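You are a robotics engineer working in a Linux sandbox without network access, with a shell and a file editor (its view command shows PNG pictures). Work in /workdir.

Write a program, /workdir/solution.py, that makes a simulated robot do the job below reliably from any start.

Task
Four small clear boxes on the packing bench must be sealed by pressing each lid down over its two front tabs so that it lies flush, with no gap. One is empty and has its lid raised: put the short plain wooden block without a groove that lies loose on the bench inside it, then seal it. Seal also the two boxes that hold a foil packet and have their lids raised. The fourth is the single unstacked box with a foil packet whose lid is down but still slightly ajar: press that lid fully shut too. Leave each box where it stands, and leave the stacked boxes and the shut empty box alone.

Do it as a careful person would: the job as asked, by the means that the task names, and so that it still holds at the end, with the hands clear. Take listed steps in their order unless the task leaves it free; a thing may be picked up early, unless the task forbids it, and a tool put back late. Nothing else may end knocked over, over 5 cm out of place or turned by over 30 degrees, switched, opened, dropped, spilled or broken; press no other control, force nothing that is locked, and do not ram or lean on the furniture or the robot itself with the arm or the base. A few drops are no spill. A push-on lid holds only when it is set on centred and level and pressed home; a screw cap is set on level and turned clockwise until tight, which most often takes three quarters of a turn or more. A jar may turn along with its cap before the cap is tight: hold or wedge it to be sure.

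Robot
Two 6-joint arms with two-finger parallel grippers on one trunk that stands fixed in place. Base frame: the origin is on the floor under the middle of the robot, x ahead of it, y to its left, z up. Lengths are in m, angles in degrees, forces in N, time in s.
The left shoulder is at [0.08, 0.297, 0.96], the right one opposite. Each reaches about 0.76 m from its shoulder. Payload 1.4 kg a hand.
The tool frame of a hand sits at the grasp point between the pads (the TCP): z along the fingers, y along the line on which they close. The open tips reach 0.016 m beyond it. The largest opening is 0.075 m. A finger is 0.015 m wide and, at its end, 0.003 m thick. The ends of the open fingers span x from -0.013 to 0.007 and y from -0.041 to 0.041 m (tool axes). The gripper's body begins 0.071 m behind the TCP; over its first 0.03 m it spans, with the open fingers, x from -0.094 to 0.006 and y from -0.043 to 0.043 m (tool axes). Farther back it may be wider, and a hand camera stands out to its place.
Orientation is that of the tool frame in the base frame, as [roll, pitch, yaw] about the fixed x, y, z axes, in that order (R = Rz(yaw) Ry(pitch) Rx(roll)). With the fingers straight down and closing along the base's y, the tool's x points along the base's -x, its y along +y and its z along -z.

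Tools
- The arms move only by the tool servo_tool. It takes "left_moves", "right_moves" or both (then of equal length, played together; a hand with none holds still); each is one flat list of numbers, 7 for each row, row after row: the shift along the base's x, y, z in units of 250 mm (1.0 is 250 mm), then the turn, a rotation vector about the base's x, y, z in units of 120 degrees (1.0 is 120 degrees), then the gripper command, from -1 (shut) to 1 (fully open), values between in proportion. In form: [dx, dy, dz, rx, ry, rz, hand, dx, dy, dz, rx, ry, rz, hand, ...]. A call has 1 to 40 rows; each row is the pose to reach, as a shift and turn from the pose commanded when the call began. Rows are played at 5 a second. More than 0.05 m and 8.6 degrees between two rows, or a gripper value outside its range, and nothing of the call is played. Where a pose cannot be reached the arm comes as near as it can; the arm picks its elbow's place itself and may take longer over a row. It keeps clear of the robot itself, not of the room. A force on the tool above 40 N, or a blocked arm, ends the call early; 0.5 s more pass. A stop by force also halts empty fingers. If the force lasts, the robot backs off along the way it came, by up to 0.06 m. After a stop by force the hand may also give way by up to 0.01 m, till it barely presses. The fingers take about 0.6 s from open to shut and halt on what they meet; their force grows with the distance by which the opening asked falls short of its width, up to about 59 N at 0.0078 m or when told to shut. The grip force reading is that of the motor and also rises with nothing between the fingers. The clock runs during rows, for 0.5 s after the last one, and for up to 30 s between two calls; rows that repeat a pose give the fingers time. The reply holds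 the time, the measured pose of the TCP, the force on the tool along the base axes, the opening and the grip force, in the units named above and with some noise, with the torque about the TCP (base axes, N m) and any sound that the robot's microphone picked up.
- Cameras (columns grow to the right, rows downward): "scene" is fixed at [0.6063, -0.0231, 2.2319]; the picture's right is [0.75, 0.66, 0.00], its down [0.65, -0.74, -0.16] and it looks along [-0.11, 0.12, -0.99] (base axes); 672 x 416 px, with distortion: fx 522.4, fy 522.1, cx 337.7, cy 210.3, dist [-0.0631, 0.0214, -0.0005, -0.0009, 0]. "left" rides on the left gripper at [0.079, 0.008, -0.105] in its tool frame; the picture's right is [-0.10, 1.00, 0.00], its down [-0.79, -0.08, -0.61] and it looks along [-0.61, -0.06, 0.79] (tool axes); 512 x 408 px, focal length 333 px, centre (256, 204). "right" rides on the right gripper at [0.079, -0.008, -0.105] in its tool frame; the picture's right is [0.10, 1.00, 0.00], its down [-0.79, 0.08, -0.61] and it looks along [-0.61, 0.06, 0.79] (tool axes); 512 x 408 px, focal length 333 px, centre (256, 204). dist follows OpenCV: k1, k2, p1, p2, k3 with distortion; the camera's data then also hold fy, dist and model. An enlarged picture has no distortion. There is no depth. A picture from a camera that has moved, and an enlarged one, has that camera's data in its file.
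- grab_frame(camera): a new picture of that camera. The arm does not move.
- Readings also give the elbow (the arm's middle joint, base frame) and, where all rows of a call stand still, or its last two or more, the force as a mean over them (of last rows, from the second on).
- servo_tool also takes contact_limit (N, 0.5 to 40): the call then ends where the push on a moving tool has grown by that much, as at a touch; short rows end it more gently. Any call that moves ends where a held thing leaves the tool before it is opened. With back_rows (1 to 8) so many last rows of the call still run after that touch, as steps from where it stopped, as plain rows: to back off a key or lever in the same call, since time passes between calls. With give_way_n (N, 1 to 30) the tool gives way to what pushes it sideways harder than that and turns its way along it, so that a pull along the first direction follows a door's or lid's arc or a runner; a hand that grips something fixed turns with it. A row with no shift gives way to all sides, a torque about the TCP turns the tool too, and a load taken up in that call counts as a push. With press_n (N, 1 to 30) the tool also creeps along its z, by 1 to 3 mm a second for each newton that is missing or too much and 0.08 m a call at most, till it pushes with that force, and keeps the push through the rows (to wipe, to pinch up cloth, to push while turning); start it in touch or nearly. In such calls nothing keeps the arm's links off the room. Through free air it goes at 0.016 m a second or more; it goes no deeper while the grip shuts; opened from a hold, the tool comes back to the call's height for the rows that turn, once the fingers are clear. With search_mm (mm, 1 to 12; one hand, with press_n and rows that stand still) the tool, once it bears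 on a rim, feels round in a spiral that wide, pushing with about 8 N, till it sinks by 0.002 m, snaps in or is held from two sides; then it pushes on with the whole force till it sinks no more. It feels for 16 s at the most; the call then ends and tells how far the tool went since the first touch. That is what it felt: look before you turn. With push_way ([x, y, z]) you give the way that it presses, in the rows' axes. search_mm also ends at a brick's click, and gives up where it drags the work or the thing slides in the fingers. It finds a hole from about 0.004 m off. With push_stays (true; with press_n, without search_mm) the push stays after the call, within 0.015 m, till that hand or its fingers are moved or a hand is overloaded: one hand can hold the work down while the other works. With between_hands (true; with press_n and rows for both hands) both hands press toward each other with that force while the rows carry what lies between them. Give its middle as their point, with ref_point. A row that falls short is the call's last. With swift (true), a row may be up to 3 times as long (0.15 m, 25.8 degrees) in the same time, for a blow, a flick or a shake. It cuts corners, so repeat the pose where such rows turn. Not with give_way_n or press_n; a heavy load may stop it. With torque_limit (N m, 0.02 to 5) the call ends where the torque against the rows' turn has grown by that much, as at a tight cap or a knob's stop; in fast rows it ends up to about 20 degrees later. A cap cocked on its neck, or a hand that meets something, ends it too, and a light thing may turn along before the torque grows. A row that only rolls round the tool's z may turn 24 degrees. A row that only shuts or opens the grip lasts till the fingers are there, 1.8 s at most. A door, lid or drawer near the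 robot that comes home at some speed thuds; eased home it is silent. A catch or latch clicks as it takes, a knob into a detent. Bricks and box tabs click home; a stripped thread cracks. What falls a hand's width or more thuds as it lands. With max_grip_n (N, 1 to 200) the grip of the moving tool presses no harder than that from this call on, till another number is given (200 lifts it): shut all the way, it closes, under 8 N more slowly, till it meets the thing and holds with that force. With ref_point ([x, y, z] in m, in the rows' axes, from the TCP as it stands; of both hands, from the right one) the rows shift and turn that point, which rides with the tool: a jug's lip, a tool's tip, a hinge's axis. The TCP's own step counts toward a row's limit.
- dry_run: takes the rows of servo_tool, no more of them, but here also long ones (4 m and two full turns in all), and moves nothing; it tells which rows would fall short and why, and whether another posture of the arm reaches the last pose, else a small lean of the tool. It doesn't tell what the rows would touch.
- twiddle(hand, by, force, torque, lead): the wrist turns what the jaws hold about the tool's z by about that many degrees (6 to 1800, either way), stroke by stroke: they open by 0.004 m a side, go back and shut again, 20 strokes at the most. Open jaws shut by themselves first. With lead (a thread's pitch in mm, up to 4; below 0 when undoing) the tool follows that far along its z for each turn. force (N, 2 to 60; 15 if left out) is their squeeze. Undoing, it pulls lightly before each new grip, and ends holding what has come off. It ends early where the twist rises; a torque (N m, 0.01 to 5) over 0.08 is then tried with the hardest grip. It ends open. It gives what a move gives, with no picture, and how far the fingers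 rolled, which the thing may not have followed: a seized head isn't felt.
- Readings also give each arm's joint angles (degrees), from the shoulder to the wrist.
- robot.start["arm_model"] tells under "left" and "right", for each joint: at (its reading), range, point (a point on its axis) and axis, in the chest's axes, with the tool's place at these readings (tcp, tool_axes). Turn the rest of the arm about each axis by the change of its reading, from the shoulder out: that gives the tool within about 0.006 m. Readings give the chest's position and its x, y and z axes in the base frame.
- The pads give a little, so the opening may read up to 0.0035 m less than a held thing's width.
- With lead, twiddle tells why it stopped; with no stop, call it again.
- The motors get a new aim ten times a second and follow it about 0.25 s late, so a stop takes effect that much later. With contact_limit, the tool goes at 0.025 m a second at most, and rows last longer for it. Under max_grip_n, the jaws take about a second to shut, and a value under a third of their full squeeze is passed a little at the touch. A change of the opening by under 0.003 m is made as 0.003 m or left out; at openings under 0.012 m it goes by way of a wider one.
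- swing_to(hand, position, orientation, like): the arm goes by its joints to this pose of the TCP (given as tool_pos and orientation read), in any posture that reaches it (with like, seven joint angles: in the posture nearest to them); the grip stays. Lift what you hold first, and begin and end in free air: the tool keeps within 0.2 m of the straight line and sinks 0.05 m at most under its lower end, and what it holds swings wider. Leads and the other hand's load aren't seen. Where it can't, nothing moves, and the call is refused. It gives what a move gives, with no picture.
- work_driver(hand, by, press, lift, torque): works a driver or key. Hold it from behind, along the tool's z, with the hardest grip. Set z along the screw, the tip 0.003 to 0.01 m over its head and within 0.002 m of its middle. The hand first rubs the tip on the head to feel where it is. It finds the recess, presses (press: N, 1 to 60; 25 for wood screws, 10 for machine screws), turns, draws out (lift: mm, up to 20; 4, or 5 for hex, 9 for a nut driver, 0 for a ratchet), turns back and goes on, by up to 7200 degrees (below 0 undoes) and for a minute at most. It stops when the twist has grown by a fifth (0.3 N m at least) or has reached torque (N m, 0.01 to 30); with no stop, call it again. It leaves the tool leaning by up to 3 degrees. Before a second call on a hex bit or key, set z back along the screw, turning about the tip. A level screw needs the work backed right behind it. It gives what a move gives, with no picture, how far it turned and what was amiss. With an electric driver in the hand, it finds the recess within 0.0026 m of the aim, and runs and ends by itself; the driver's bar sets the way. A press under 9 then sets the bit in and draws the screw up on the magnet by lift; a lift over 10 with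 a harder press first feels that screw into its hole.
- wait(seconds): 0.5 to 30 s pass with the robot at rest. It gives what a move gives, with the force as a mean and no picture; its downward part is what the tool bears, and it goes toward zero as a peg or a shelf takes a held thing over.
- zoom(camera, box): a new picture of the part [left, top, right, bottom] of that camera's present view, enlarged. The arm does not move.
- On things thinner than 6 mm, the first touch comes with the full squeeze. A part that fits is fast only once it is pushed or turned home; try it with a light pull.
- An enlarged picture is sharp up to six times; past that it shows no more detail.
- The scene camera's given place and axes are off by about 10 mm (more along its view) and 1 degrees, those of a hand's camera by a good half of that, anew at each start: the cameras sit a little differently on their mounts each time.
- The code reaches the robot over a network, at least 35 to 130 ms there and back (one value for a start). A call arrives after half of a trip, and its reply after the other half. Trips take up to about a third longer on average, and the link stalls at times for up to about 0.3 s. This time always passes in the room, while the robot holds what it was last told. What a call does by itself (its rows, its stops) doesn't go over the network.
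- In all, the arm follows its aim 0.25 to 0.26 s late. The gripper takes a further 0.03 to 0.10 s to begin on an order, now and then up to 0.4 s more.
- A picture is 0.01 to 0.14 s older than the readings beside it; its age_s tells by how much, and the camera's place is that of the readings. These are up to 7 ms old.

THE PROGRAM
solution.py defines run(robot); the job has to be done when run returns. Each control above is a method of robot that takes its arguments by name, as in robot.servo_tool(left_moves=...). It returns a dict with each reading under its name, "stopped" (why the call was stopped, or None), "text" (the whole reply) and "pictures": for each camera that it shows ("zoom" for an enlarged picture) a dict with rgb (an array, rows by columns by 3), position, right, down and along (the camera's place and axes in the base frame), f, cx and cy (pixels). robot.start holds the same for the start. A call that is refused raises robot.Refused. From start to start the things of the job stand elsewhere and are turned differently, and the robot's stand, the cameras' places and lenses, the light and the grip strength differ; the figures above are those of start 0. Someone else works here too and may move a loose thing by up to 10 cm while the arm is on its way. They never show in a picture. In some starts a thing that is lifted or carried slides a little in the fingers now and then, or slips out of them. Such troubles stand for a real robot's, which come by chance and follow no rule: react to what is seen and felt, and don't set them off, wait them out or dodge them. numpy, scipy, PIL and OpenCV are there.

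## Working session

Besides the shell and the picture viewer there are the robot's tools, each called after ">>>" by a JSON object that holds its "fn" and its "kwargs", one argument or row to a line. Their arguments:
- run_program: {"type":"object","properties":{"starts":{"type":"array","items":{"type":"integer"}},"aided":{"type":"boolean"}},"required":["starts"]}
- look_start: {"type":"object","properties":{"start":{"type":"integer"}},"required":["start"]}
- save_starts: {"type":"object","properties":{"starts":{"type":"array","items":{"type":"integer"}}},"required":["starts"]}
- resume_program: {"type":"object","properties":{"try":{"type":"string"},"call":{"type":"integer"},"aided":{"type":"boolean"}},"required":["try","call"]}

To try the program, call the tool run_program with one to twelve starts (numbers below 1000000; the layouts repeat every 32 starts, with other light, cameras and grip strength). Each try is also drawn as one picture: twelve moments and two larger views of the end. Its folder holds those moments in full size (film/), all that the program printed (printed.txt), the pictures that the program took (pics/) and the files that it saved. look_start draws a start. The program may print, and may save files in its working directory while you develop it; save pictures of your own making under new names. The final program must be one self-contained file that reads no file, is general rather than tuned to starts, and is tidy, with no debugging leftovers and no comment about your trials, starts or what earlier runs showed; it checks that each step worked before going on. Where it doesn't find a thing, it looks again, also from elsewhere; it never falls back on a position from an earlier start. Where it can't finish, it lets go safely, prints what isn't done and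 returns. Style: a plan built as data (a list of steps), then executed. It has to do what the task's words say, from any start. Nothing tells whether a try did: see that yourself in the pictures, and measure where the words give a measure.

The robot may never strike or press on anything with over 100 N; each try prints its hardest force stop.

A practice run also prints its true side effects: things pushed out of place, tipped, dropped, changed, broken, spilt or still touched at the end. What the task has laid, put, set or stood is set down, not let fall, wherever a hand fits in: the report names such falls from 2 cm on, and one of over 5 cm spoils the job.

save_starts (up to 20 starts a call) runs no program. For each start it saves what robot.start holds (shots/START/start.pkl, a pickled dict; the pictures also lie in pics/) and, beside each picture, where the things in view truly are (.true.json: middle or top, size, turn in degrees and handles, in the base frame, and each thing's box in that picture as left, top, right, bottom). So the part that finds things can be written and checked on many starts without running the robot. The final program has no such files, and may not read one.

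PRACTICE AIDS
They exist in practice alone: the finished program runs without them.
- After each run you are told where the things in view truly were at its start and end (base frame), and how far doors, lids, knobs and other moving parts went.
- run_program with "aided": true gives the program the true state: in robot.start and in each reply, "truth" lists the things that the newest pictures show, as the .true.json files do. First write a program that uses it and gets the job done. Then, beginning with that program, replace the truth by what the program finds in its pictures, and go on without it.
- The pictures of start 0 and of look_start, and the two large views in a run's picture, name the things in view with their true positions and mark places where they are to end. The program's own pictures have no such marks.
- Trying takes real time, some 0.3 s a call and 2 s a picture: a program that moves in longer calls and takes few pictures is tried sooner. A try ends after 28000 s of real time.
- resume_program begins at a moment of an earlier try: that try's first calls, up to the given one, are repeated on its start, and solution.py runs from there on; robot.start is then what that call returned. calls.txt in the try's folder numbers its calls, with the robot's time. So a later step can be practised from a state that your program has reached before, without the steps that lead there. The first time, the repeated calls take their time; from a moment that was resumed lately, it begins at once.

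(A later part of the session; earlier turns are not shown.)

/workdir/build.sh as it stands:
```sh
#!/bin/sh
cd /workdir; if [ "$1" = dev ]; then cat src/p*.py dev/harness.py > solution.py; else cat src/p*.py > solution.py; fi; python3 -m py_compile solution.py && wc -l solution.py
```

```bash
cd /workdir && cat src/p3_arm.py src/p4_plan.py
```

```text
# ---------------------------------------------------------------- the arms

OPEN, SHUT = 0.075, 0.0                     # openings of the fingers
TIP = np.array([0.0, 0.0, 0.016])           # the fingertips in tool axes
SAFE_HEIGHT = BENCH + 0.175                 # above this a hand clears all that stands on the bench
TOP_SPEED = 0.235                           # m/s, just under what the rows of a move allow
JOINTS = [0, 1, 3, 4, 5, 6]                 # the joints that move, of the seven that are read
STIFFNESS = np.array([80.0, 80, 80, 10, 10, 10])                    # N m per radian
FRICTION = np.array([0, 0.7, 0.5, 0, 0, 0]) * DEG                   # lag before a joint bears a load
OVER_FINGERS = [106, 0, 406, 239]           # the part of a hand camera's picture that is enlarged
ROBOT_BODY = [([0.06, 0, 0.83], [0.105, 0.43, 0.029]),              # middle and half sizes of the deck
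              ([0.06, 0.3, 0.93], [0.055, 0.055, 0.07]),            # and of the arms' feet on it
              ([0.06, -0.3, 0.93], [0.055, 0.055, 0.07])]


def hand_balls(opening):
    """Balls (x, y, z, radius in tool axes) that fill the fingers, the gripper's body and its camera."""
    balls = []
    for z, radius in ((0.014, 0.002), (0.002, 0.003), (-0.011, 0.004), (-0.024, 0.006),
                      (-0.04, 0.009), (-0.06, 0.012)):
        for x, side in product(np.linspace(0.006 - radius, 0.8 * z - 0.018 + radius, 3), (-1, 1)):
            balls.append((x, side * (opening / 2 + radius), z, radius))
    balls += [(x, y, -0.086, 0.017) for x in (-0.079, -0.044, -0.009) for y in (-0.038, 0, 0.038)]
    balls += [(-0.044, 0, -0.125, 0.04), (-0.044, 0, -0.175, 0.055),
              (0.03, 0, -0.125, 0.012), (0.085, 0, -0.12, 0.025)]
    return np.array(balls)


def clearance(position, axes, balls, solids):
    """The least distance between balls that ride with the tool and the solids, for one pose or many."""
    centres = position[..., None, :] + balls[:, :3] @ axes.swapaxes(-1, -2)
    least = np.inf
    for middle, solid_axes, half in solids:
        if np.max(abs((position - middle) @ solid_axes) - half, axis=-1).min() > 0.2:
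            continue
        beyond = abs((centres - middle) @ solid_axes) - half
        distance = np.linalg.norm(np.maximum(beyond, 0), axis=-1) + np.minimum(beyond.max(-1), 0)
        least = np.minimum(least, (distance - balls[:, 3]).min(-1))
    return least


def lowest(position, axes, opening=OPEN):
    """The height of the hand's lowest point."""
    balls = hand_balls(opening)
    return position[..., 2] + (axes[..., 2, :] @ balls[:, :3].T - balls[:, 3]).min(-1)


def overhead(position, axes):
    """The same pose, raised as far as needed to clear everything on the bench."""
    return position + UP * max(0, SAFE_HEIGHT - lowest(position, axes)), axes


class Linkage:
    """Kinematics of an arm: a turntable, three parallel joints, a side bend and a roll."""

    def __init__(self, model, chest):
        self.home = np.radians(model["at"])[JOINTS]
        self.limits = np.radians(model["range"])[JOINTS]
        self.points = np.array(model["point"])[JOINTS] + chest
        self.ways = unit(np.array(model["axis"])[JOINTS])
        self.tcp = np.array(model["tcp"]) + chest
        self.tool = turn(turn_of(np.transpose(model["tool_axes"])))
        self.base, shoulder, elbow, wrist, bend, roll = self.points
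        outward = unit(np.cross(self.ways[1], UP))
        knuckle = bend + self.ways[4] * ((roll - bend) @ self.ways[4])
        self.shoulder = np.array([(shoulder - self.base) @ outward, shoulder[2]])
        self.lengths = [np.hypot(link @ outward, link[2])
                        for link in np.diff([shoulder, elbow, wrist, knuckle], axis=0)]
        self.hand = self.tool.T @ (self.tcp - knuckle)
        self.signs = np.sign([self.ways[0, 2], 1, 1, 1, self.ways[4] @ outward, self.ways[5] @ self.tool[:, 2]])
        self.zeros = np.zeros(6)
        self.zeros = self.home - self.inverse(self.tcp, self.tool)
        self.limits[2, 0] = self.zeros[2] + 8 * DEG         # the elbow is never quite stretched

    def forward(self, joints):
        position, axes = self.tcp, self.tool
        for point, rotation in zip(self.points[::-1], turn(self.ways * (joints - self.home)[:, None])[::-1]):
            position, axes = point + rotation @ (position - point), rotation @ axes
        return position, axes

    def inverse(self, position, axes):
        """The joint angles for one pose or many; the elbow is straight where it is out of reach."""
        upper, fore, last = self.lengths
        knuckle = position - axes @ self.hand
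        dx, dy = np.moveaxis(knuckle - self.base, -1, 0)[:2]
        swing = np.arctan2(dy, dx)
        local = turn(-swing[..., None] * UP) @ axes
        pitch = np.arctan2(local[..., 0, 2], local[..., 2, 2]) % (2 * np.pi)
        side = np.arcsin(np.clip(local[..., 1, 2], -1, 1))
        roll = np.arctan2(local[..., 1, 0], local[..., 1, 1])
        out = np.hypot(dx, dy) - self.shoulder[0] - last * np.sin(pitch)
        rise = knuckle[..., 2] - self.shoulder[1] - last * np.cos(pitch)
        elbow = np.arccos(np.clip((out ** 2 + rise ** 2 - upper ** 2 - fore ** 2) / (2 * upper * fore), -1, 1))
        lift = np.arctan2(out, rise) - np.arctan2(fore * np.sin(elbow), upper + fore * np.cos(elbow))
        return self.zeros + self.signs * np.stack([swing, lift, elbow, pitch - lift - elbow, side, roll], -1)

    def jacobian(self, joints, point):
        """How a point that rides with the tool shifts (three rows) and turns (three rows) with each joint."""
        position, axes = self.forward(joints)
        columns = []
        for nudge in 1e-4 * np.eye(6):
            moved, turned = self.forward(joints + nudge)
            rotation = turned @ axes.T
            columns.append(np.r_[moved + rotation @ (point - position) - point, turn_of(rotation)] / 1e-4)
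        return np.transpose(columns)


class HandCamera:
    """A hand's camera; where it really sits on its mount is read off the open fingers."""

    # A finger's edge as the camera sees it, in tool axes: up the outside and down the pad.
    FINGER = np.array([[6.5, 53.5, -34], [6.5, 44.6, -11.4], [6.5, 40.3, 14.5], [6.5, 39.0, 16],
                       [5.6, 37.5, 16], [-4.3, 37.5, 16], [-24, 37.5, -8.5]]) / 1000

    def __init__(self, picture, position, axes):
        self.mount = View(picture)
        self.mount.position = axes.T @ (self.mount.position - position)
        self.mount.axes = axes.T @ self.mount.axes
        self.contrast, self.shift = 0.0, np.zeros(3)

    def calibrate(self, rgb):
        """Go by this picture if both fingers stand out in it better than in any before."""
        brightness = cv2.GaussianBlur(np.log(np.float32(rgb).mean(2) + 40), (0, 0), 1.0)
        edge = np.concatenate([np.linspace(a, b, 2 + int(np.linalg.norm(b - a) / 0.002), endpoint=False)
                               for a, b in zip(self.FINGER, self.FINGER[1:])])

        def contrast(shifts):
            total = 0
            for side in (-1, 1):
                pixels = self.mount.project(edge * [1, side, 1] - shifts[:, None])
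                outward = unit(np.gradient(pixels, axis=1))[..., ::-1] * [-side, side]
                outside, inside = (cv2.remap(brightness, np.float32(pixels + gap * outward), None, cv2.INTER_LINEAR)
                                   for gap in (2, -2))
                total = total + np.clip(outside - inside, -0.1, 0.5).mean(1)
            return total

        fit = maximise(contrast, np.zeros(3), [0.006] * 3, 800, 12)
        if fit[0] > self.contrast:
            self.contrast, self.shift = fit


class Arm:
    """One arm.  Its poses are true ones: what it has learnt of its joints' errors is allowed for."""

    def __init__(self, robot, side):
        self.robot, self.side = robot, side
        self.linkage = Linkage(robot.start["arm_model"][side], robot.start["chest position"])
        self.clicks = 0
        self.read(robot.start)
        self.ordered, self.ordered_pose, self.opening = self.joints, self.reading, OPEN
        self.camera = HandCamera(robot.start["pictures"][side], *self.reading)
        self.errors = np.zeros(9)           # of the six joints' zeros and of the arm's place
        spread = np.r_[np.array([1.2, 0.7, 2, 2, 2, 2]) * DEG, 0.015, 0.015, 0.005]
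        true_at_home = np.eye(9)
        true_at_home[6:, :6] = -self.linkage.jacobian(self.joints, self.reading[0])[:3]
        self.doubt = true_at_home @ np.diag(spread ** 2) @ true_at_home.T
        self.place = None                   # "parked", or the box that it has just looked at
        self.trail = []                     # the joint angles that it has gone through

    def read(self, reply):
        angles = reply[f"{self.side}_orientation"]
        self.reading = (np.array(reply[f"{self.side}_tool_pos"]),
                        Rotation.from_euler("xyz", angles, degrees=True).as_matrix())
        self.joints = np.radians(reply[f"{self.side}_joint angles"])[JOINTS]
        self.width = reply[f"{self.side}_width"]
        self.clicks += "click" in str(reply.get("heard"))

    def pose(self, joints=None):
        position, axes = self.linkage.forward((self.joints if joints is None else joints) + self.errors[:6])
        return position + self.errors[6:], axes

    def tip(self):
        position, axes = self.pose()
        return position + axes @ TIP

    def holds_block(self):
        return self.opening == SHUT and 0.016 < self.width < 0.03

    def solve(self, position, axes):
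        return self.linkage.inverse(position - self.errors[6:], axes) - self.errors[:6]

    def margin(self, position, axes):
        """How far the joints stay from their limits; negative where a pose is out of reach."""
        joints, (low, high) = self.solve(position, axes), self.linkage.limits.T
        truly_bent = joints[..., 2] + self.errors[2] - low[2]
        return np.minimum(np.minimum(joints - low, high - joints).min(-1), truly_bent)

    def knuckle(self, position, axes):
        """Where the wrist bends aside, and the normal of the arm's plane through that point."""
        knuckle = position - axes @ self.linkage.hand
        return knuckle, unit(np.cross(UP, knuckle - self.errors[6:] - self.linkage.base))

    def room(self, position, axes, balls, solids):
        """The clearance from the solids and the robot of the hand and of the wrist's motor beside it."""
        shift = self.pose()[0] - self.reading[0]
        solids = solids + [(middle + shift, np.eye(3), half) for middle, half in ROBOT_BODY]
        knuckle, normal = self.knuckle(position, axes)
        motor = knuckle + 0.06 * unit(np.cross(axes[..., 2], normal))
        return np.minimum(clearance(position, axes, balls, solids),
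                          clearance(motor, axes, np.array([[0, 0, 0, 0.047]]), solids))

    def aim(self, position, axes):
        """The joint angles for a pose; the hand is tilted outward where it does not reach otherwise."""
        tilts = np.arange(0, 60) * DEG
        tilted = turn(tilts[:, None] * unit(np.cross(position - self.linkage.base, UP))) @ axes
        ease = np.minimum(self.margin(position, tilted), 1.5 * DEG) - 0.05 * tilts
        return self.solve(position, tilted[ease.argmax()])

    def leverage(self, point):
        """How a point that rides with the tool moves with each of the arm's errors."""
        return np.c_[self.linkage.jacobian(self.joints + self.errors[:6], point - self.errors[6:]), np.eye(6, 3)]

    def uncertainty(self, point, noise):
        """How far off the place and turn of a thing may seem when seen from the present pose."""
        leverage = self.leverage(point)
        return np.sqrt(np.diag(leverage @ self.doubt @ leverage.T) + noise ** 2)

    def learn(self, point, discrepancy, noise):
        """Kalman update from a thing that seems to lie off by discrepancy; gives the part now explained."""
        leverage = self.leverage(point)
        gain = self.doubt @ leverage.T @ np.linalg.inv(leverage @ self.doubt @ leverage.T + np.diag(noise ** 2))
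        self.errors = self.errors - gain @ discrepancy
        self.doubt = self.doubt - gain @ leverage @ self.doubt
        return leverage @ gain @ discrepancy

    def look(self, sharp=False):
        """A picture of the hand's camera, with the place and axes that the camera truly has."""
        view = View(self.robot.grab_frame(camera=self.side)["pictures"][self.side])
        mount = self.camera.mount
        if self.width > OPEN - 0.001:
            self.camera.calibrate(view.rgb)
        if sharp:
            view.paste(View(self.robot.zoom(camera=self.side, box=OVER_FINGERS)["pictures"]["zoom"]))
        axes = turn(turn_of(view.axes @ mount.axes.T))
        settled = view.position - axes @ mount.position, axes
        self.joints = self.joints + wrap(self.linkage.inverse(*settled) - self.linkage.inverse(*self.reading))
        self.reading = settled
        position, axes = self.pose()
        view.position, view.axes = position + axes @ (mount.position + self.camera.shift), axes @ mount.axes
        return view

    def follow(self, waypoints, speed=0.2, opening=None, pause=0):
        """Go through the given joint angles; raises Trouble where the robot cuts the move short."""
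        self.opening = self.opening if opening is None else opening
        self.place = None
        low, high = self.linkage.limits.T
        waypoints = np.clip(waypoints, low + 0.5 * DEG, high - 0.5 * DEG)
        path = []
        for start, end in zip([self.ordered, *waypoints], waypoints):
            poses = [self.linkage.forward(joints) for joints in np.linspace(start, end, 5)]
            shift, angle = 4 * np.max([apart(*pair) for pair in zip(poses, poses[1:])], axis=0)
            path += list(np.linspace(start, end, int(max(5 * shift / speed, angle / (7.5 * DEG))) + 2)[1:])
        path += path[-1:] * pause
        for first in range(0, len(path), 40):
            moves = []
            for joints in path[first:first + 40]:
                position, axes = self.linkage.forward(joints)
                moves += [*(position - self.ordered_pose[0]) / 0.25,
                          *turn_of(axes @ self.ordered_pose[1].T) / (120 * DEG), 2 * self.opening / OPEN - 1]
            reply = self.robot.servo_tool(**{f"{self.side}_moves": [float(value) for value in moves]})
            self.read(reply)
            if reply["stopped"] or "out of reach" in reply["text"]:
                self.give_up(reply["stopped"] or "out of reach")
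            self.ordered, self.ordered_pose = joints, (position, axes)
            self.trail += path[first:first + 40]

    def give_up(self, reason):
        """After a move that was cut short, the next one counts from where the arm has got to."""
        self.ordered, self.ordered_pose = self.joints, self.reading
        raise Trouble(f"the {self.side} arm did not finish its move ({reason})")

    def straight(self, *corners):
        """Poses along straight lines between the given ones; the hand turns as suits its joints."""
        poses = []
        for start, end in zip(corners, corners[1:]):
            first, last = self.aim(*start), self.aim(*end)
            count = 1 + int(max(apart(start, end)[0] / 0.018, abs(last - first).max() / (5 * DEG)))
            poses += [(start[0] + share * (end[0] - start[0]), self.pose(first + share * (last - first))[1])
                      for share in np.arange(1, count + 1) / count]
        return poses

    def glide(self, *poses, speed=0.1, opening=None):
        """Go in straight lines through the given poses."""
        self.follow([self.aim(*pose) for pose in self.straight(self.pose(self.ordered), *poses)], speed, opening)

    def edge_to(self, position, axes):
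        """A short move that makes up for the lag of the joints, as it was at the end of the last one."""
        lag = np.clip(self.ordered - self.joints, -2.5 * DEG, 2.5 * DEG)
        self.follow([self.aim(position, axes) + lag], 0.05, pause=1)

    def grip(self, opening):
        self.follow([self.ordered], opening=opening, pause=3)

    def rise(self):
        pose = self.pose(self.ordered)
        if lowest(*pose) < SAFE_HEIGHT - 0.01:
            self.glide(overhead(*pose), speed=0.2)

    def travel(self, position, axes, opening):
        """Go up, then across by the joints, to the safe height over a pose."""
        self.rise()
        first, last = self.ordered, self.aim(*overhead(position, axes))
        shares = np.linspace(0, 1, 2 + int(abs(last - first).max() / (12 * DEG)))[1:]
        self.follow([self.aim(*overhead(*self.pose(first + share * (last - first)))) for share in shares],
                    opening=opening, pause=2)
        if np.any(apart(self.ordered_pose, self.reading) > np.array([0.025, 4 * DEG])):
            self.give_up("it came to rest elsewhere")

    def park(self):
        """Fold the arm away to its own side, out of the overhead camera's view of the bench."""
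        if self.place != "parked":
            swing = turn(UP * np.sign(self.linkage.base[1]) * 85 * DEG)
            self.travel(self.linkage.base + swing @ [0.24, 0, 0.14], swing @ turn([0, 160 * DEG, 0]), OPEN)
            self.place = "parked"


# ---------------------------------------------------------------- choosing poses

IMPOSSIBLE = 1000.0                         # the cost of a pose that is out of reach
AROUND_BLOCK, OFF_BLOCK = 0.048, 0.036      # openings to take the block and to let it go
AHEAD_OF_FINGERS = [0, -0.27, 1]            # the middle of a hand camera's free view, in its axes
CARRY_HEIGHT = BENCH + RIM + 0.02           # of the block's lowest corner


@dataclass
class Choice:
    cost: float
    position: np.ndarray
    axes: np.ndarray
    detail: object = None

    def pose(self, shift=0.0):
        if self.cost >= IMPOSSIBLE:
            raise Trouble("it is out of reach")
        return self.position + shift, self.axes


def cheapest(costs, positions, axes, details=None):
    best = int(np.argmin(costs))
    return Choice(costs[best], positions[best], axes[best], None if details is None else details[best])


def options(*values):
    """All combinations of the values, as one array for each."""
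    return np.array(list(product(*values)), float).T


def pointing(arm, target, tilt, lean, roll):
    """Tool axes that point down, tilted away from the arm's base, leant aside and rolled (degrees)."""
    angles = np.column_stack([180 - tilt, lean, roll])
    return turn(UP * bearing(target - arm.linkage.base)) @ Rotation.from_euler("YXZ", angles, degrees=True).as_matrix()


def strain(arm, position, axes, opening, solids):
    """The cost of coming near a joint's limit, the bench or a solid."""
    margin = arm.margin(position, axes)
    gap = np.minimum(arm.room(position, axes, hand_balls(opening), solids),
                     lowest(position, axes, opening) - BENCH + 0.009)
    return (np.square(np.clip(6 - margin / DEG, 0, 6) / 3) + IMPOSSIBLE * (margin < 0)
            + np.square(np.maximum(0.012 - gap, 0) / 0.005))


def effort(arm, position, axes):
    return np.linalg.norm(arm.solve(position, axes) - arm.joints, axis=-1) / (150 * DEG)


def choose_lookout(arm, box, used=(), distance=0.25):
    """A pose from which the hand's camera sees a box steeply from the front, and not along a used way."""
    tilt, lean, roll = options(range(-15, 75, 5), range(-45, 46, 15), range(-110, 111, 10))
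    axes, mount = pointing(arm, box.middle, tilt, lean, roll), arm.camera.mount
    ways = axes @ unit(mount.axes @ AHEAD_OF_FINGERS)
    position = box.middle - axes @ mount.position
    distance = np.maximum((SAFE_HEIGHT - lowest(position, axes)) / np.maximum(-ways[:, 2], 0.1), distance)
    position = position - distance[:, None] * ways
    cost = np.arccos(ways @ box.axes @ unit([0.45, 0, -1])) / (20 * DEG) + distance / 0.06
    cost += strain(arm, position, axes, OPEN, []) + effort(arm, position, axes)
    cost += sum(5 * (ways @ way > np.cos(15 * DEG)) for way in used)
    return cheapest(cost, position, axes, ways)


def choose_sweep(arm, box, solids):
    """A pose with the shut fingertips behind a raised lid; the detail is their place along the hinge."""
    choices = []
    tilt, lean, roll = options(range(-10, 65, 5), range(-30, 31, 15), range(-105, 106, 15))
    axes = pointing(arm, box.middle, tilt, lean, roll)
    for sideways, gap in product((-0.045, 0, 0.045), (0.018, 0.028, 0.04)):
        behind, *on_the_way = (box.behind_lid(angle, sideways, above) - axes @ TIP
                               for angle, above in ((box.lid, gap), (50 * DEG, 0), (15 * DEG, 0)))
        cost = np.hypot(tilt, lean) / 30 + abs(sideways) / 0.04 + gap / 0.02 + effort(arm, behind, axes)
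        cost += strain(arm, behind - 0.004 * box.axes[:, 0], axes, SHUT, solids + box.cover())
        cost += sum(strain(arm, position, axes, SHUT, solids + box.body()) for position in on_the_way)
        choices.append(cheapest(cost, behind, axes, [sideways] * len(cost)))
    return min(choices, key=lambda choice: choice.cost)


def choose_press(arm, box, radius, solids):
    """A steep pose with the shut fingertips on the lid, at about the given distance from the hinge.

    The fingertips are kept near the arm's own plane, so that the push does not work the box sideways.
    """
    tilt, lean, roll, sideways, nearer = options(range(0, 84, 2), range(-15, 16, 3), range(-105, 106, 15),
                                                 (-0.02, 0, 0.02), (0, 0.006))
    axes = pointing(arm, box.middle, tilt, lean, roll)
    spot = box.on_lid(box.lid, radius) + np.column_stack([-nearer, sideways]) @ box.axes[:, :2].T
    position = spot - axes @ TIP
    knuckle, normal = arm.knuckle(position, axes)
    off_plane = np.sum(normal * (spot - knuckle), axis=1)
    cost = tilt / 15 + abs(lean) / 20 + abs(sideways) / 0.04 + nearer / 0.004 + effort(arm, position, axes)
    cost += 1.5 * (1 - abs(axes[:, :, 0] @ box.axes[:, 1])) + abs(off_plane) * tilt
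    cost += strain(arm, position - 0.003 * UP, axes, SHUT, [])
    few = np.argsort(cost)[:2000]
    cost = cost[few] + strain(arm, position[few] - 0.003 * UP, axes[few], SHUT, solids + box.body())
    return cheapest(cost, position[few], axes[few])


def choose_laying(arm, box, held, solids, most_turn=np.pi):
    """The pose that lays the held block (given in tool axes) on a box's floor, leaning away from the lid."""
    end, lean, skew, back = options((-90, 90), range(10, 55, 5), range(-20, 21, 10), (-0.014, -0.007, 0, 0.007, 0.014))
    lying = box.axes @ Rotation.from_euler("ZYZ", np.column_stack([skew, -lean, end]), degrees=True).as_matrix()
    corners = CORNERS @ lying.swapaxes(1, 2) @ box.axes
    middle = box.points(np.column_stack([back, 0 * back, 0.004 - RIM - corners[..., 2].min(1)]))
    axes = lying @ held.axes.T
    position = middle - axes @ held.middle
    solids = solids + box.walls() + box.cover()
    room = HINGE - 0.008 - abs(back) - corners[..., 0].max(1)
    cost = lean / 30 + abs(skew) / 20 + np.square(np.maximum(0.018 - room, 0) / 0.005)
    cost += strain(arm, position, axes, OFF_BLOCK, solids) + strain(arm, position + 0.04 * UP, axes, OFF_BLOCK, solids)
    cost += IMPOSSIBLE * (np.linalg.norm(turn_of(axes @ arm.pose()[1].T), axis=1) > most_turn)
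    return cheapest(cost + 0.5 * effort(arm, position, axes), position, axes)


def carrying(held, position, axes, lift=0.0):
    """The same pose, at the height at which the held block clears a rim."""
    return position + UP * (CARRY_HEIGHT + lift - (position + held.corners @ axes.T)[:, 2].min()), axes


def choose_route(arm, box, held, start, goal, solids):
    """The poses that carry the held block to just in front of its goal, as low as the lids around allow."""
    block = [[*held.middle + along * held.axes[:, 0], 0.016] for along in np.linspace(-0.036, 0.036, 5)]
    balls = np.r_[hand_balls(BLOCK[1]), block]
    padded = [(middle, axes, np.add(half, 0.018)) for middle, axes, half in solids + box.cover()]
    routes = []
    for ahead, lift, turn_first in product((0.03, 0.05, 0.08), (0, 0.02, 0.045, 0.12), (0, 1)):
        front = goal[0] - ahead * box.axes[:, 0], goal[1]
        way = arm.straight(start, *turn_first * [((start[0] + front[0]) / 2, goal[1])], front)
        way = [carrying(held, *pose, lift) for pose in (start, *way)]
        gaps = arm.room(*map(np.array, zip(*way)), balls, padded)
        tightness = np.square(np.maximum(0.012 - gaps[1:].min(), 0) / 0.006)
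        routes.append((tightness + lift / 0.015 + ahead / 0.1 - turn_first / 2, way))
    return min(routes, key=lambda route: route[0])[1]


def backing_off(axes):
    """The way back from a grasp that keeps the block in the hand camera's view."""
    return axes @ [0.3, 0, -1]


def choose_grasp(arm, block, box, solids):
    """A grasp across the block that also suits laying it in the box; the detail is the block in tool axes."""
    choices = []
    around = solids + box.cover() + (box.walls() if box.surrounds(block.middle) else box.body())
    end, lean, aside = options((0, 180), range(-30, 31, 5), (-0.01, -0.006, 0, 0.006, 0.01))
    lying = block.axes @ Rotation.from_euler("ZX", np.column_stack([end, lean]), degrees=True).as_matrix()
    offsets = np.outer(aside, block.axes[:, 1]) + np.outer(0.012 * abs(np.sin(lean * DEG)), UP)
    for pitch, along in product(np.arange(-40, 41, 10) * DEG, (-0.014, 0, 0.014)):
        in_hand = turn([0, np.pi - pitch, 0]).T
        held = Block(TIP - in_hand @ [along, 0, 0.005 * (1 + abs(np.sin(pitch))) - BLOCK[2] / 2], in_hand)
        axes = lying @ in_hand.T
        position = block.middle - axes @ held.middle + offsets
        hover = position + 0.05 * backing_off(axes)
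        cost = abs(pitch) / (25 * DEG) + abs(along) / 0.006 + np.square(lean / 12) + abs(aside) / 0.004
        cost += effort(arm, position, axes) + choose_laying(arm, box, held, solids).cost
        cost += strain(arm, position, axes, AROUND_BLOCK, around)
        cost += strain(arm, position + 0.04 * UP, axes, BLOCK[1], around)
        cost += sum(strain(arm, hover + rise * UP, axes, OPEN, around) for rise in (0, 0.05))
        choices.append(cheapest(cost, position, axes, [held] * len(cost)))
    return min(choices, key=lambda choice: choice.cost)
```

```bash
cd /workdir && cat src/p5_job.py; cat dev/harness.py; cat dev/sum.sh
```

```text
# ---------------------------------------------------------------- the steps

EMPTY, FIRST, SECOND, FOURTH = "the empty box", "the first open box", "the second open box", "the ajar box"
KINDS = {EMPTY: (True, False), FIRST: (True, True), SECOND: (True, True), FOURTH: (False, True)}    # raised, foil
ATTEMPTS = 5
PRESS_FORCES = (13, 18, 23, 28, 33)         # N
WRIST_LAG = 22.5 * DEG                      # with a wrist much farther behind, the robot ends the push
PRESS_RADII = (0.074, 0.079)                # from the hinge; nearer to the front edge, a push would tip the box
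SEEING_NOISE = np.r_[0.008, 0.008, 0.004, np.array([0.7, 0.7, 1.0]) * DEG]


class Job:
    """The two arms, what is known about the things on the bench, and the steps that act on them."""

    def __init__(self, robot):
        self.robot = robot
        self.arms = [Arm(robot, side) for side in ("left", "right")]
        self.boxes, self.block = {}, None

    def solids(self, but):
        others = [box for box in self.boxes.values() if box is not but]
        return [solid for box in others for solid in box.body() + box.cover()]

    def distance(self, points):
        """The level distance from the nearer arm's base."""
        return np.min([np.linalg.norm((points - arm.linkage.base)[..., :2], axis=-1) for arm in self.arms], axis=0)

    def take_arm(self, choose):
        """The arm whose choice is the cheaper one, with the other arm out of its way."""
        costs = [choose(arm).cost + 0.3 * (arm.place == "parked") for arm in self.arms]
        if min(costs) >= IMPOSSIBLE:
            raise Trouble("it is out of reach")
        arm, other = self.arms[::1 if costs[0] <= costs[1] else -1]
        other.park()
        return arm

    def clear_hands(self):
        for arm in self.arms:
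            arm.park()

    # Finding things

    def overhead_pictures(self, extra_tiles):
        """Enlarged pieces of the overhead picture that cover all that the arms can reach."""
        self.clear_hands()
        scene = View(self.robot.start["pictures"]["scene"])
        near, far, right, left = AREA
        places = grid((far - near) / 2, (left - right) / 2, BENCH, 0.03) + [(far + near) / 2, (left + right) / 2, 0]
        places = places[self.distance(places) < 0.95]
        count = int(np.ceil(np.median((places - scene.position) @ scene.axes[:, 2]) / scene.focal / 0.0013))
        whole = np.array(scene.rgb.shape[1::-1])
        tile = whole / (count + extra_tiles)
        cells, hits = np.unique(scene.project(places) // tile, axis=0, return_counts=True)
        for corner in cells[hits > 3] * tile:
            if np.all(corner >= 0) and np.all(corner < whole - 1):
                limits = np.clip([corner - [6, 4], corner + tile + [6, 4]], 0, whole).astype(int)
                yield View(self.robot.zoom(camera="scene", box=limits.ravel().tolist())["pictures"]["zoom"])

    def views_from_above(self):
        """One view after another: the overhead camera's, a sharper one of it, then the hand cameras'."""
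        for extra_tiles in (0, 1):
            yield downward_view(list(self.overhead_pictures(extra_tiles)))
        for arm in self.arms:
            self.clear_hands()
            inward = -np.sign(arm.linkage.base[1])
            for reach, swing in ((0.33, -25), (0.33, 15), (0.33, 55), (0.62, 25), (0.62, 0), (0.62, -25)):
                yaw = inward * swing * DEG
                place = Box(arm.linkage.base * [1, 1, 0] + BENCH * UP + reach * heading(yaw), yaw, AJAR)
                arm.travel(*choose_lookout(arm, place, distance=0.36).pose(), OPEN)
                yield downward_view([arm.look(sharp=True)])

    def boxes_in(self, view):
        """The single boxes within reach that a view from above shows."""
        for box in find_boxes(view):
            box.middle = view.on_level(view.project(box.middle), BENCH + RIM)
            single = crowding(view, box) < (0.45 if box.raised else 0.3)
            if box.score > 0.48 and single and self.distance(box.middle) < 0.85:
                yield box

    def note_boxes(self, seen, noted):
        """Follow the known boxes that are not yet noted to where they were seen, and name the new ones.

        Every single box with a packet is to be sealed, so its lid's state only decides on the order.
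        """
        pairs = [(np.linalg.norm((box.middle - found.middle)[:2]), box, found)
                 for box in self.boxes.values() for found in seen]
        matched = []
        for gap, box, found in sorted(pairs, key=lambda pair: pair[0]):
            if gap < 0.125 and found in seen and box not in matched:
                if box not in noted:
                    box.middle, box.lid = found.middle, found.lid
                    box.yaw += wrap(found.yaw - box.yaw, np.pi)
                seen.remove(found)
                matched.append(box)
        for lenient, found, (name, (raised, foil)) in product((False, True), seen, KINDS.items()):
            suits = found.foil == foil and (found.raised == raised or (foil and lenient))
            if suits and name not in self.boxes and found not in matched:
                self.boxes[name] = found
                matched.append(found)
        noted.update(matched)

    def search(self, names, block=False):
        """Look from above till the named boxes, and the block if it is asked for, have been seen."""
        noted, self.block = set(), None
        for view in self.views_from_above():
            self.note_boxes(list(self.boxes_in(view)), noted)
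            blocks = (found for found in find_blocks(view) if self.distance(found.middle) < 0.72)
            self.block = self.block or next(blocks, None)
            if all(self.boxes.get(name) in noted for name in names) and (self.block or not block):
                return

    def inspect(self, arm, box):
        """Measure a box with the hand's camera; its being level on the bench also calibrates the arm."""
        used = []
        for _ in range(3):
            lookout = choose_lookout(arm, box, used)
            used.append(lookout.detail)
            arm.travel(*lookout.pose(), OPEN)
            view = arm.look(sharp=True)
            doubt = arm.uncertainty(box.middle, SEEING_NOISE)
            pose = measure_box(view, box, doubt)
            if pose is not None:
                discrepancy = pose[:6] - np.r_[box.middle[:2], BENCH + RIM, 0, 0, box.yaw]
                noise = np.where(abs(discrepancy) > 3 * doubt, 10, 1) * SEEING_NOISE
                pose[:6] -= arm.learn(pose[:3], discrepancy, noise)
                box.middle, box.yaw, box.lid = pose[:3], pose[5], pose[6]
                arm.place = box
                return view
        raise Trouble("the hand's camera does not show the box")

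    @staticmethod
    def confirm(view, box):
        """Correct a box's place by a last look from close by, and give the correction.

        A close view can be too poor to show the box, so it calls for a new search only once.
        """
        shift = shift_of_box(view, box)
        if shift is None:
            if box.rechecked:
                return np.zeros(3)
            box.rechecked = True
            raise Trouble("the box does not seem to be where it was")
        box.middle = box.middle + shift
        return shift

    def sight_block(self, arm):
        """Take a new picture of the block; gives how far it has shifted and the turn that it has made."""
        for block in find_blocks(arm.look()):
            shift = np.linalg.norm(block.middle - self.block.middle)
            twist = wrap(bearing(block.axes[:, 0]) - bearing(self.block.axes[:, 0]), np.pi)
            if shift < 0.15:
                self.block = block
                return shift, twist
        raise Trouble("the block is not where it was")

    @staticmethod
    def sight_held(arm, view, held):
        """Where the block now sits in the fingers, in tool axes."""
        if not arm.holds_block():
            raise Trouble("the block is not in the fingers")
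        position, axes = arm.pose()
        block = refit_block(view, Block(position + axes @ held.middle, axes @ held.axes),
                            [0.02, 0.002, 0.01], [1e-6, 20 * DEG, 1e-6])
        return Block((block.middle - position) @ axes, axes.T @ block.axes, block.misfit) if block else held

    # Moving the block

    def reach_around(self, arm, position, axes):
        """Lower the open fingers round the block; tells whether it then lies between them."""
        arm.glide((position + 0.035 * backing_off(axes), axes), opening=AROUND_BLOCK)
        for way_back in (0.024, 0.01, 0.0):
            arm.edge_to(position + way_back * backing_off(axes), axes)
        block = refit_block(arm.look(), self.block, [0.015, 0.015, 0.005], [1e-6, 1e-6, 10 * DEG])
        return block is not None and np.linalg.norm((block.middle - self.block.middle)[:2]) < 0.012

    def pick_block(self, arm, box):
        """Close in on the block, with a new picture from afar and one from near by, and grip it."""
        near = False
        for _ in range(10):
            grasp = choose_grasp(arm, self.block, box, self.solids(box))
            hover = grasp.pose((0.05 if near else 0.15) * backing_off(grasp.axes))
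            aside = np.linalg.norm((hover[0] - arm.pose()[0])[:2])
            if not near or aside > 0.04 or apart(hover, arm.pose())[1] > 30 * DEG:
                arm.travel(*hover, OPEN)
            if near:
                arm.glide(hover, opening=OPEN)
            offset = grasp.position - self.block.middle
            shift, twist = self.sight_block(arm)
            if not near or shift > 0.015 or abs(twist) > 10 * DEG:
                near = True
                continue
            twist = turn(UP * twist)
            if self.reach_around(arm, self.block.middle + twist @ offset, twist @ grasp.axes):
                arm.grip(SHUT)
                if arm.holds_block():
                    return grasp.detail
                arm.grip(AROUND_BLOCK)
            arm.glide(hover)
            near = False
        raise Trouble("the block could not be gripped")

    def lay_block(self, arm, box, held):
        """Carry the block low to the box, in under the lid and down onto its floor."""
        solids = self.solids(box)
        arm.glide(carrying(held, *arm.pose()))
        held = self.sight_held(arm, arm.look(), held)
        laying = choose_laying(arm, box, held, solids)
        arm.glide(*choose_route(arm, box, held, arm.pose(), laying.pose(), solids))
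        held = self.sight_held(arm, arm.look(), held)
        arm.edge_to(*carrying(held, *choose_laying(arm, box, held, solids, 45 * DEG).pose()))
        view = arm.look()
        self.confirm(view, box)
        held = self.sight_held(arm, view, held)
        laying = choose_laying(arm, box, held, solids, 45 * DEG)
        for height in (0.028, 0.012, 0.0):
            arm.edge_to(*laying.pose(height * UP))
        arm.grip(OFF_BLOCK)
        away = 0.02 * UP - 0.045 * laying.axes[:, 2]
        arm.glide(laying.pose(away), laying.pose(2 * away - 0.02 * box.axes[:, 0]))

    @staticmethod
    def put_back(arm):
        """Take the held block back along the way it came and let it go."""
        try:
            arm.follow(arm.trail[::-1])
        finally:
            arm.grip(OFF_BLOCK)

    def put_block_in(self, box):
        """Pick up the block, lay it in the box and see that it lies there."""
        def inside(view):
            return any(lies_in(block, box) for block in find_blocks(view))

        if self.block:
            arm = self.take_arm(lambda arm: choose_grasp(arm, self.block, box, self.solids(box)))
        else:
            arm = self.take_arm(lambda arm: choose_lookout(arm, box))
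        if inside(self.inspect(arm, box)):
            return
        if not (self.block and box.raised):
            raise Trouble("the block was not found" if box.raised else "the lid is down")
        held = self.pick_block(arm, box)
        arm.trail = [arm.ordered]
        try:
            self.lay_block(arm, box, held)
        finally:
            if arm.holds_block():
                self.put_back(arm)
        if not inside(self.inspect(arm, box)):
            raise Trouble("the block is not seen in the box")

    # Shutting a lid

    def pressing_arm(self, box):
        return self.take_arm(lambda arm: choose_press(arm, replace(box, lid=AJAR), PRESS_RADII[0], self.solids(box)))

    def lower_lid(self, box):
        """Push the raised lid over from behind and follow it down."""
        arm = self.take_arm(lambda arm: choose_sweep(arm, box, self.solids(box)))
        if arm.place is not box:
            self.inspect(arm, box)
        if box.raised:
            sweep, clicks = choose_sweep(arm, box, self.solids(box)), arm.clicks
            arm.travel(*sweep.pose(), SHUT)
            arm.glide(sweep.pose(0.045 * UP))
            shift = self.confirm(arm.look(), box)
            for height in (0.03, 0.0):
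                arm.edge_to(*sweep.pose(shift + height * UP))
            arm.glide(*[(box.behind_lid(angle, sweep.detail, 0.003) - sweep.axes @ TIP, sweep.axes)
                        for angle in np.linspace(box.lid, 15 * DEG, 8)], speed=0.05)
            box.lid, box.clicked = AJAR, arm.clicks > clicks
        self.inspect(self.pressing_arm(box), box)
        if box.raised:
            raise Trouble("the lid is still raised")

    @staticmethod
    def bear_down(arm, box, clicks):
        """Wind up the joints' springs for short pushes straight down, ever harder till something clicks."""
        touch = arm.tip()
        give = -arm.leverage(touch)[2, :6] / STIFFNESS      # radians for each newton
        rest = arm.joints + FRICTION * np.sign(give)
        most = WRIST_LAG * (1.35 if box.presses else 1.0) / abs(give).max()
        forces = [force for force in PRESS_FORCES if force > box.withstood] or PRESS_FORCES
        try:
            for force in np.unique(np.minimum(forces, most)):
                back, aside, _ = (arm.tip() - touch) @ box.axes
                if arm.clicks == clicks and -0.01 < back < 0.025 and abs(aside) < 0.025:
                    box.withstood = force
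                    arm.follow([rest + share * force * give for share in (0.5, 0.8, 1, 1, 1, 0)], TOP_SPEED)
        except Trouble as trouble:
            print(trouble)

    @staticmethod
    def come_off(arm, box):
        """Lift the fingertips a little way off a lid; if the box clings to them, shake it off low down."""
        position, axes = arm.pose()
        for _ in range(ATTEMPTS):
            before = arm.look()
            arm.glide((position + 0.04 * UP, axes))
            if stayed(before, arm.look(), box):
                return
            arm.glide((position + 0.012 * UP, axes))
            arm.grip(0.026)
            arm.grip(SHUT)

    def press_lid(self, box):
        """Set the shut fingertips on the lid and press till its tabs click."""
        arm = self.pressing_arm(box)
        if arm.place is not box:
            self.inspect(arm, box)
        if box.raised:
            self.lower_lid(box)
            raise Trouble("the lid had to be lowered first")
        press, clicks = choose_press(arm, box, PRESS_RADII[box.presses % 2], self.solids(box)), arm.clicks
        arm.travel(*press.pose(), SHUT)
        arm.glide(press.pose(0.035 * UP))
        shift = self.confirm(arm.look(), box)
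        for height in (0.02, 0.007, -0.003):
            arm.edge_to(*press.pose(shift + height * UP))
        self.bear_down(arm, box, clicks)
        box.presses += 1
        box.clicked |= arm.clicks > clicks
        self.come_off(arm, box)
        if not box.clicked:
            raise Trouble("the tabs did not click")


# ---------------------------------------------------------------- the plan

@dataclass
class Step:
    what: str
    box: str
    action: object
    needs_block: bool = False

    def __str__(self):
        return f"{self.what} {self.box}"


def make_plan():
    plan = [Step("put the block into", EMPTY, Job.put_block_in, needs_block=True)]
    for box in (EMPTY, FIRST, SECOND):
        plan += [Step("lower the lid of", box, Job.lower_lid), Step("press home the lid of", box, Job.press_lid)]
    return plan + [Step("press home the lid of", FOURTH, Job.press_lid)]


def persist(robot, what, action):
    """Try an action, which is told the number of the attempt, till it works."""
    for attempt in range(ATTEMPTS):
        try:
            action(attempt)
            print("done:", what)
            return True
        except (Trouble, robot.Refused, ValueError, cv2.error) as trouble:
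            print(f"could not {what}: {trouble}")
    return False


def carry_out(job, step, attempt):
    if attempt:
        job.search([], step.needs_block)
    if step.box not in job.boxes:
        raise Trouble("it was not found")
    step.action(job, job.boxes[step.box])


def run(robot):
    job = Job(robot)
    persist(robot, "look over the bench", lambda _: job.search(KINDS, block=True))
    undone = []
    for step in make_plan():
        blocked = any(earlier.box == step.box for earlier in undone)
        if blocked or not persist(robot, step, partial(carry_out, job, step)):
            undone.append(step)
    persist(robot, "clear the hands", lambda _: job.clear_hands())
    for step in undone:
        print("NOT DONE:", step)

# ======== DEV HARNESS
import pickle, time, traceback
np.set_printoptions(precision=3,suppress=True,linewidth=250)
_N=dict(A='top box of the fourth front stack from the left li',B='top box of the third front stack from the left lid',C='single packed box lid',E='reserve clear box lid',K='highest block of the red basin')
_STOP=0; _C=[]; _TT={}; _D=[]; _LOG=open('log.txt','w'); _S={}; _T=[0]
def log(*a): print('%5.1f'%_T[0],*a,file=_LOG,flush=True)
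def mm(v): return np.round(np.asarray(v)*1000).astype(int)
def dg(v): return np.round(np.asarray(v)/DEG,1)
def tx(k):
    t=_TT.get(_N[k])
    if not t: return None
    back=np.cross(unit(t['axis']),UP); return np.r_[np.array(t['pivot'])-.052*back,0,0,bearing(back),np.radians(t['now'])]
def nm(box):
    c=[k for k in 'ABCE' if tx(k) is not None and np.linalg.norm((tx(k)[:3]-box.middle)[:2])<.1]; return c[0] if c else '?'
class _R:
    def __init__(s,r): s.r=r; s.start=r.start; s.Refused=r.Refused; s.keep(r.start)
    def keep(s,o):
        _T[0]=o.get('t',_T[0]); _S['last']=o
        for t in o.get('truth',[]):
            k=t['name']+('#top' if 'top' in t else ''); old=_TT.get(k); f='pivot' if 'pivot' in t else 'centre'
            if k in _N.values():
                ref=_S.setdefault('ref'+k,t[f]); _S.setdefault('first'+k,t)
                if np.linalg.norm(np.array(ref)-t[f])>.0025: log('   MOVED',[a for a in _N if _N[a]==k][0],mm(np.array(t[f])-ref),'z',t[f][2]); _S['ref'+k]=t[f]
            if old and 'now' in t and k in _N.values() and abs(t['now']-old['now'])>.6: log('   LID',[a for a in _N if _N[a]==k][0],old['now'],'->',t['now'])
            _TT[k]=t
        if o.get('heard') or o.get('stopped'): log('   HEARD',o.get('heard'),'STOP',o.get('stopped'))
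    def __getattr__(s,n):
        def f(**kw):
            t0=time.time(); o=getattr(s.r,n)(**kw); s.keep(o)
            _C.append((n,kw,{k:v for k,v in o.items() if k not in('pictures','truth')},time.time()-t0))
            ex=[l for l in o.get('text','').split('\n') if l.strip() and 'joints allow' not in l and not l.startswith(('t:','left_','right_','chest','heard','stops so','stopped in'))]
            if ex and n=='servo_tool': log('   TEXT',' | '.join(ex)[:400])
            if _STOP and o.get('t',0)>_STOP: raise KeyboardInterrupt
            return o
        return f
def _pic(v): return dict(rgb=cv2.imencode('.png',v.rgb)[1],position=v.position,right=v.axes[:,0],down=v.axes[:,1],along=v.axes[:,2],f=v.focal,cx=v.centre[0]+.5,cy=v.centre[1]+.5)
def _wrap(owner,name,after):
    f=owner[name] if isinstance(owner,dict) else getattr(owner,name)
    def g(*a,**k):
        o=f(*a,**k); after(o,*a,**k); return o
    if isinstance(owner,dict): owner[name]=g
    else: setattr(owner,name,staticmethod(g) if isinstance(owner.__dict__[name],staticmethod) else g)
def _fit(o,view,box,doubt):
    k=nm(box); _D.append(dict(tag='look'+k,pic=_pic(view),box=dict(vars(box)),doubt=doubt,x=o[1].copy(),sc=o[0],true=None if k=='?' else tx(k)))
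    fb=Box(o[1][:3],o[1][5],0); rg=ring(.036,.06,.009)
    log('fit',k,'tint %.3f'%np.median(view.sample(view.tint,fb.points(rg))),'%.2f'%o[0],'d',mm(o[1][:3]-box.middle),dg(o[1][3:6]-[0,0,box.yaw]),'lid',dg(o[1][6]),'dist %.2f'%np.linalg.norm(view.position-box.middle),'dep %.0f'%(np.arcsin(unit(view.position-box.middle)[2])/DEG))
_wrap(globals(),'fit_box',_fit)
def _ins(o,job,arm,box,*a,**kw):
    k=nm(box); log('  insp',arm.side,'err',None if k=='?' else (mm(box.middle-tx(k)[:3]),float(dg(wrap(box.yaw-tx(k)[5]))),float(dg(tx(k)[6]))),'dq',dg(arm.errors[:6]),mm(arm.errors[6:]),'mount',mm(arm.camera.shift))
_wrap(Job,'inspect',_ins)
def _fb(o,view):
    t=_TT.get(_N['K']); _D.append(dict(tag='top' if view.rgb.shape[1]>1000 else 'blocks',pic=_pic(view),true=t,TT=dict(_TT)))
    log('blocks',[(mm(b.middle-(t['centre'] if t else 0)).tolist(),float(dg(wrap(bearing(b.axes[:,0])-(t['yaw']*DEG if t else 0),np.pi))),round(float(b.misfit)*1000,1)) for b in o])
_wrap(globals(),'find_blocks',_fb)
_wrap(globals(),'find_boxes',lambda o,v:[log('box',nm(b),b.middle,dg(wrap(b.yaw)),dg(b.lid),'%.2f'%b.score,b.foil,'%.2f'%crowding(v,b)) for b in o[:7]])
_wrap(Job,'sight_held',lambda o,arm,view,held:log('held',mm(o.middle),'change',mm(o.middle-held.middle),dg(turn_of(o.axes@held.axes.T)),'misfit %.1f'%(o.misfit*1000),'w',arm.width))
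_wrap(Arm,'edge_to',lambda o,a,p,R:log('  edge',a.side,p,'off',mm(a.pose()[0]-p),dg(turn_of(a.pose()[1]@R.T)),'tilt %.0f'%(np.arccos(min(1,-R[2,2]))/DEG),'lag',dg(a.ordered-a.joints),'F',_S['last'].get(a.side+'_force')))
def _fol(o,a,w,speed=.2,*x,**k):
    if speed==.235: log('  push tip',mm(a.tip()),'q',dg(a.joints),'lag',dg(a.ordered-a.joints),'F',_S['last'].get(a.side+'_force'),[float(dg(tx(k)[6])) for k in 'EBAC' if tx(k) is not None])
_wrap(Arm,'follow',_fol)
_wrap(globals(),'shift_of_box',lambda o,view,box:log('shift',None if o is None else mm(o@box.axes)) or _D.append(dict(tag='close'+nm(box),pic=_pic(view),box=dict(vars(box)),true=tx(nm(box)) if nm(box)!='?' else None)))
_wrap(globals(),'refit_block',lambda o,view,b,*a:(_D.append(dict(tag='refit',pic=_pic(view),block=dict(vars(b)),args=a)),log('refit',o and (mm(o.middle-b.middle),round(o.misfit*1000,2)))))
def _st(o,before,after,box):
    points = box.points(grid(0.035, 0.06, LID_TOP, 0.002) - [0.02, 0, 0])
    first, second = (cv2.GaussianBlur(np.exp(view.colour), (0, 0), 3) for view in (before, after))
    S = np.array([before.sample(first, points), after.sample(second, points), before.sample(second, points)]); a,b,c=S[:, S.max(2).min(0) > 0.45]
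    log('stayed',o,'%.2f'%(abs(b-a).sum()/abs(c-a).sum()),mm(after.position-before.position)); _D.append(dict(tag='stay',pic=_pic(after),pic0=_pic(before),box=dict(vars(box))))
_wrap(globals(),'stayed',_st)
_run=run; _print=print
def run(robot):
    t=time.time(); c=time.process_time()
    def pr(*a,**k):
        if 'file' in k: return _print(*a,**k)
        log('>>',*a)
        if a[0]!='done:': _print(*a)
    globals()['print']=pr
    try: _run(_R(robot))
    except BaseException: _print(traceback.format_exc()[-700:])
    _print('END',{k:(float(dg(tx(k)[6])),int(1000*np.linalg.norm(np.array(_TT[_N[k]]['pivot'])-_S['first'+_N[k]]['pivot']))) for k in 'EBAC' if tx(k) is not None})
    pickle.dump(dict(D=_D,TT=_TT,C=_C),open('data.pkl','wb')); _print('real %.0f cpu %.0f'%(time.time()-t,time.process_time()-c))
#!/bin/sh
# summary of run $1
cd /workdir; for d in runs/$1_start*; do s=${d##*start}; cp $d/data.pkl data/r$1_$s.pkl; echo "== $s"; grep "TEXT\|MOVED [A-E]\|STOP s\|could not\|NOT DONE\|refit None" $d/log.txt | cut -c1-170; grep "MOVED K" $d/log.txt | awk '{printf "%s:%s ",$1,$NF}'; echo; grep " fit " $d/log.txt | awk '{printf "%s %s(%s) ",$3,$6,$5}'; echo;  grep LID $d/log.txt | awk '{printf "%s:%s ",$3,$NF}'; echo "pushes $(grep -c push $d/log.txt)"; done
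```

```bash
cd /workdir && ./build.sh dev && awk 'length>120{print FILENAME": "FNR}' src/*.py; ls runs | tail -5
```

```text
1521 solution.py
034_start500028
035_start500028
036_start500028
037_start500028
038_start500028
```

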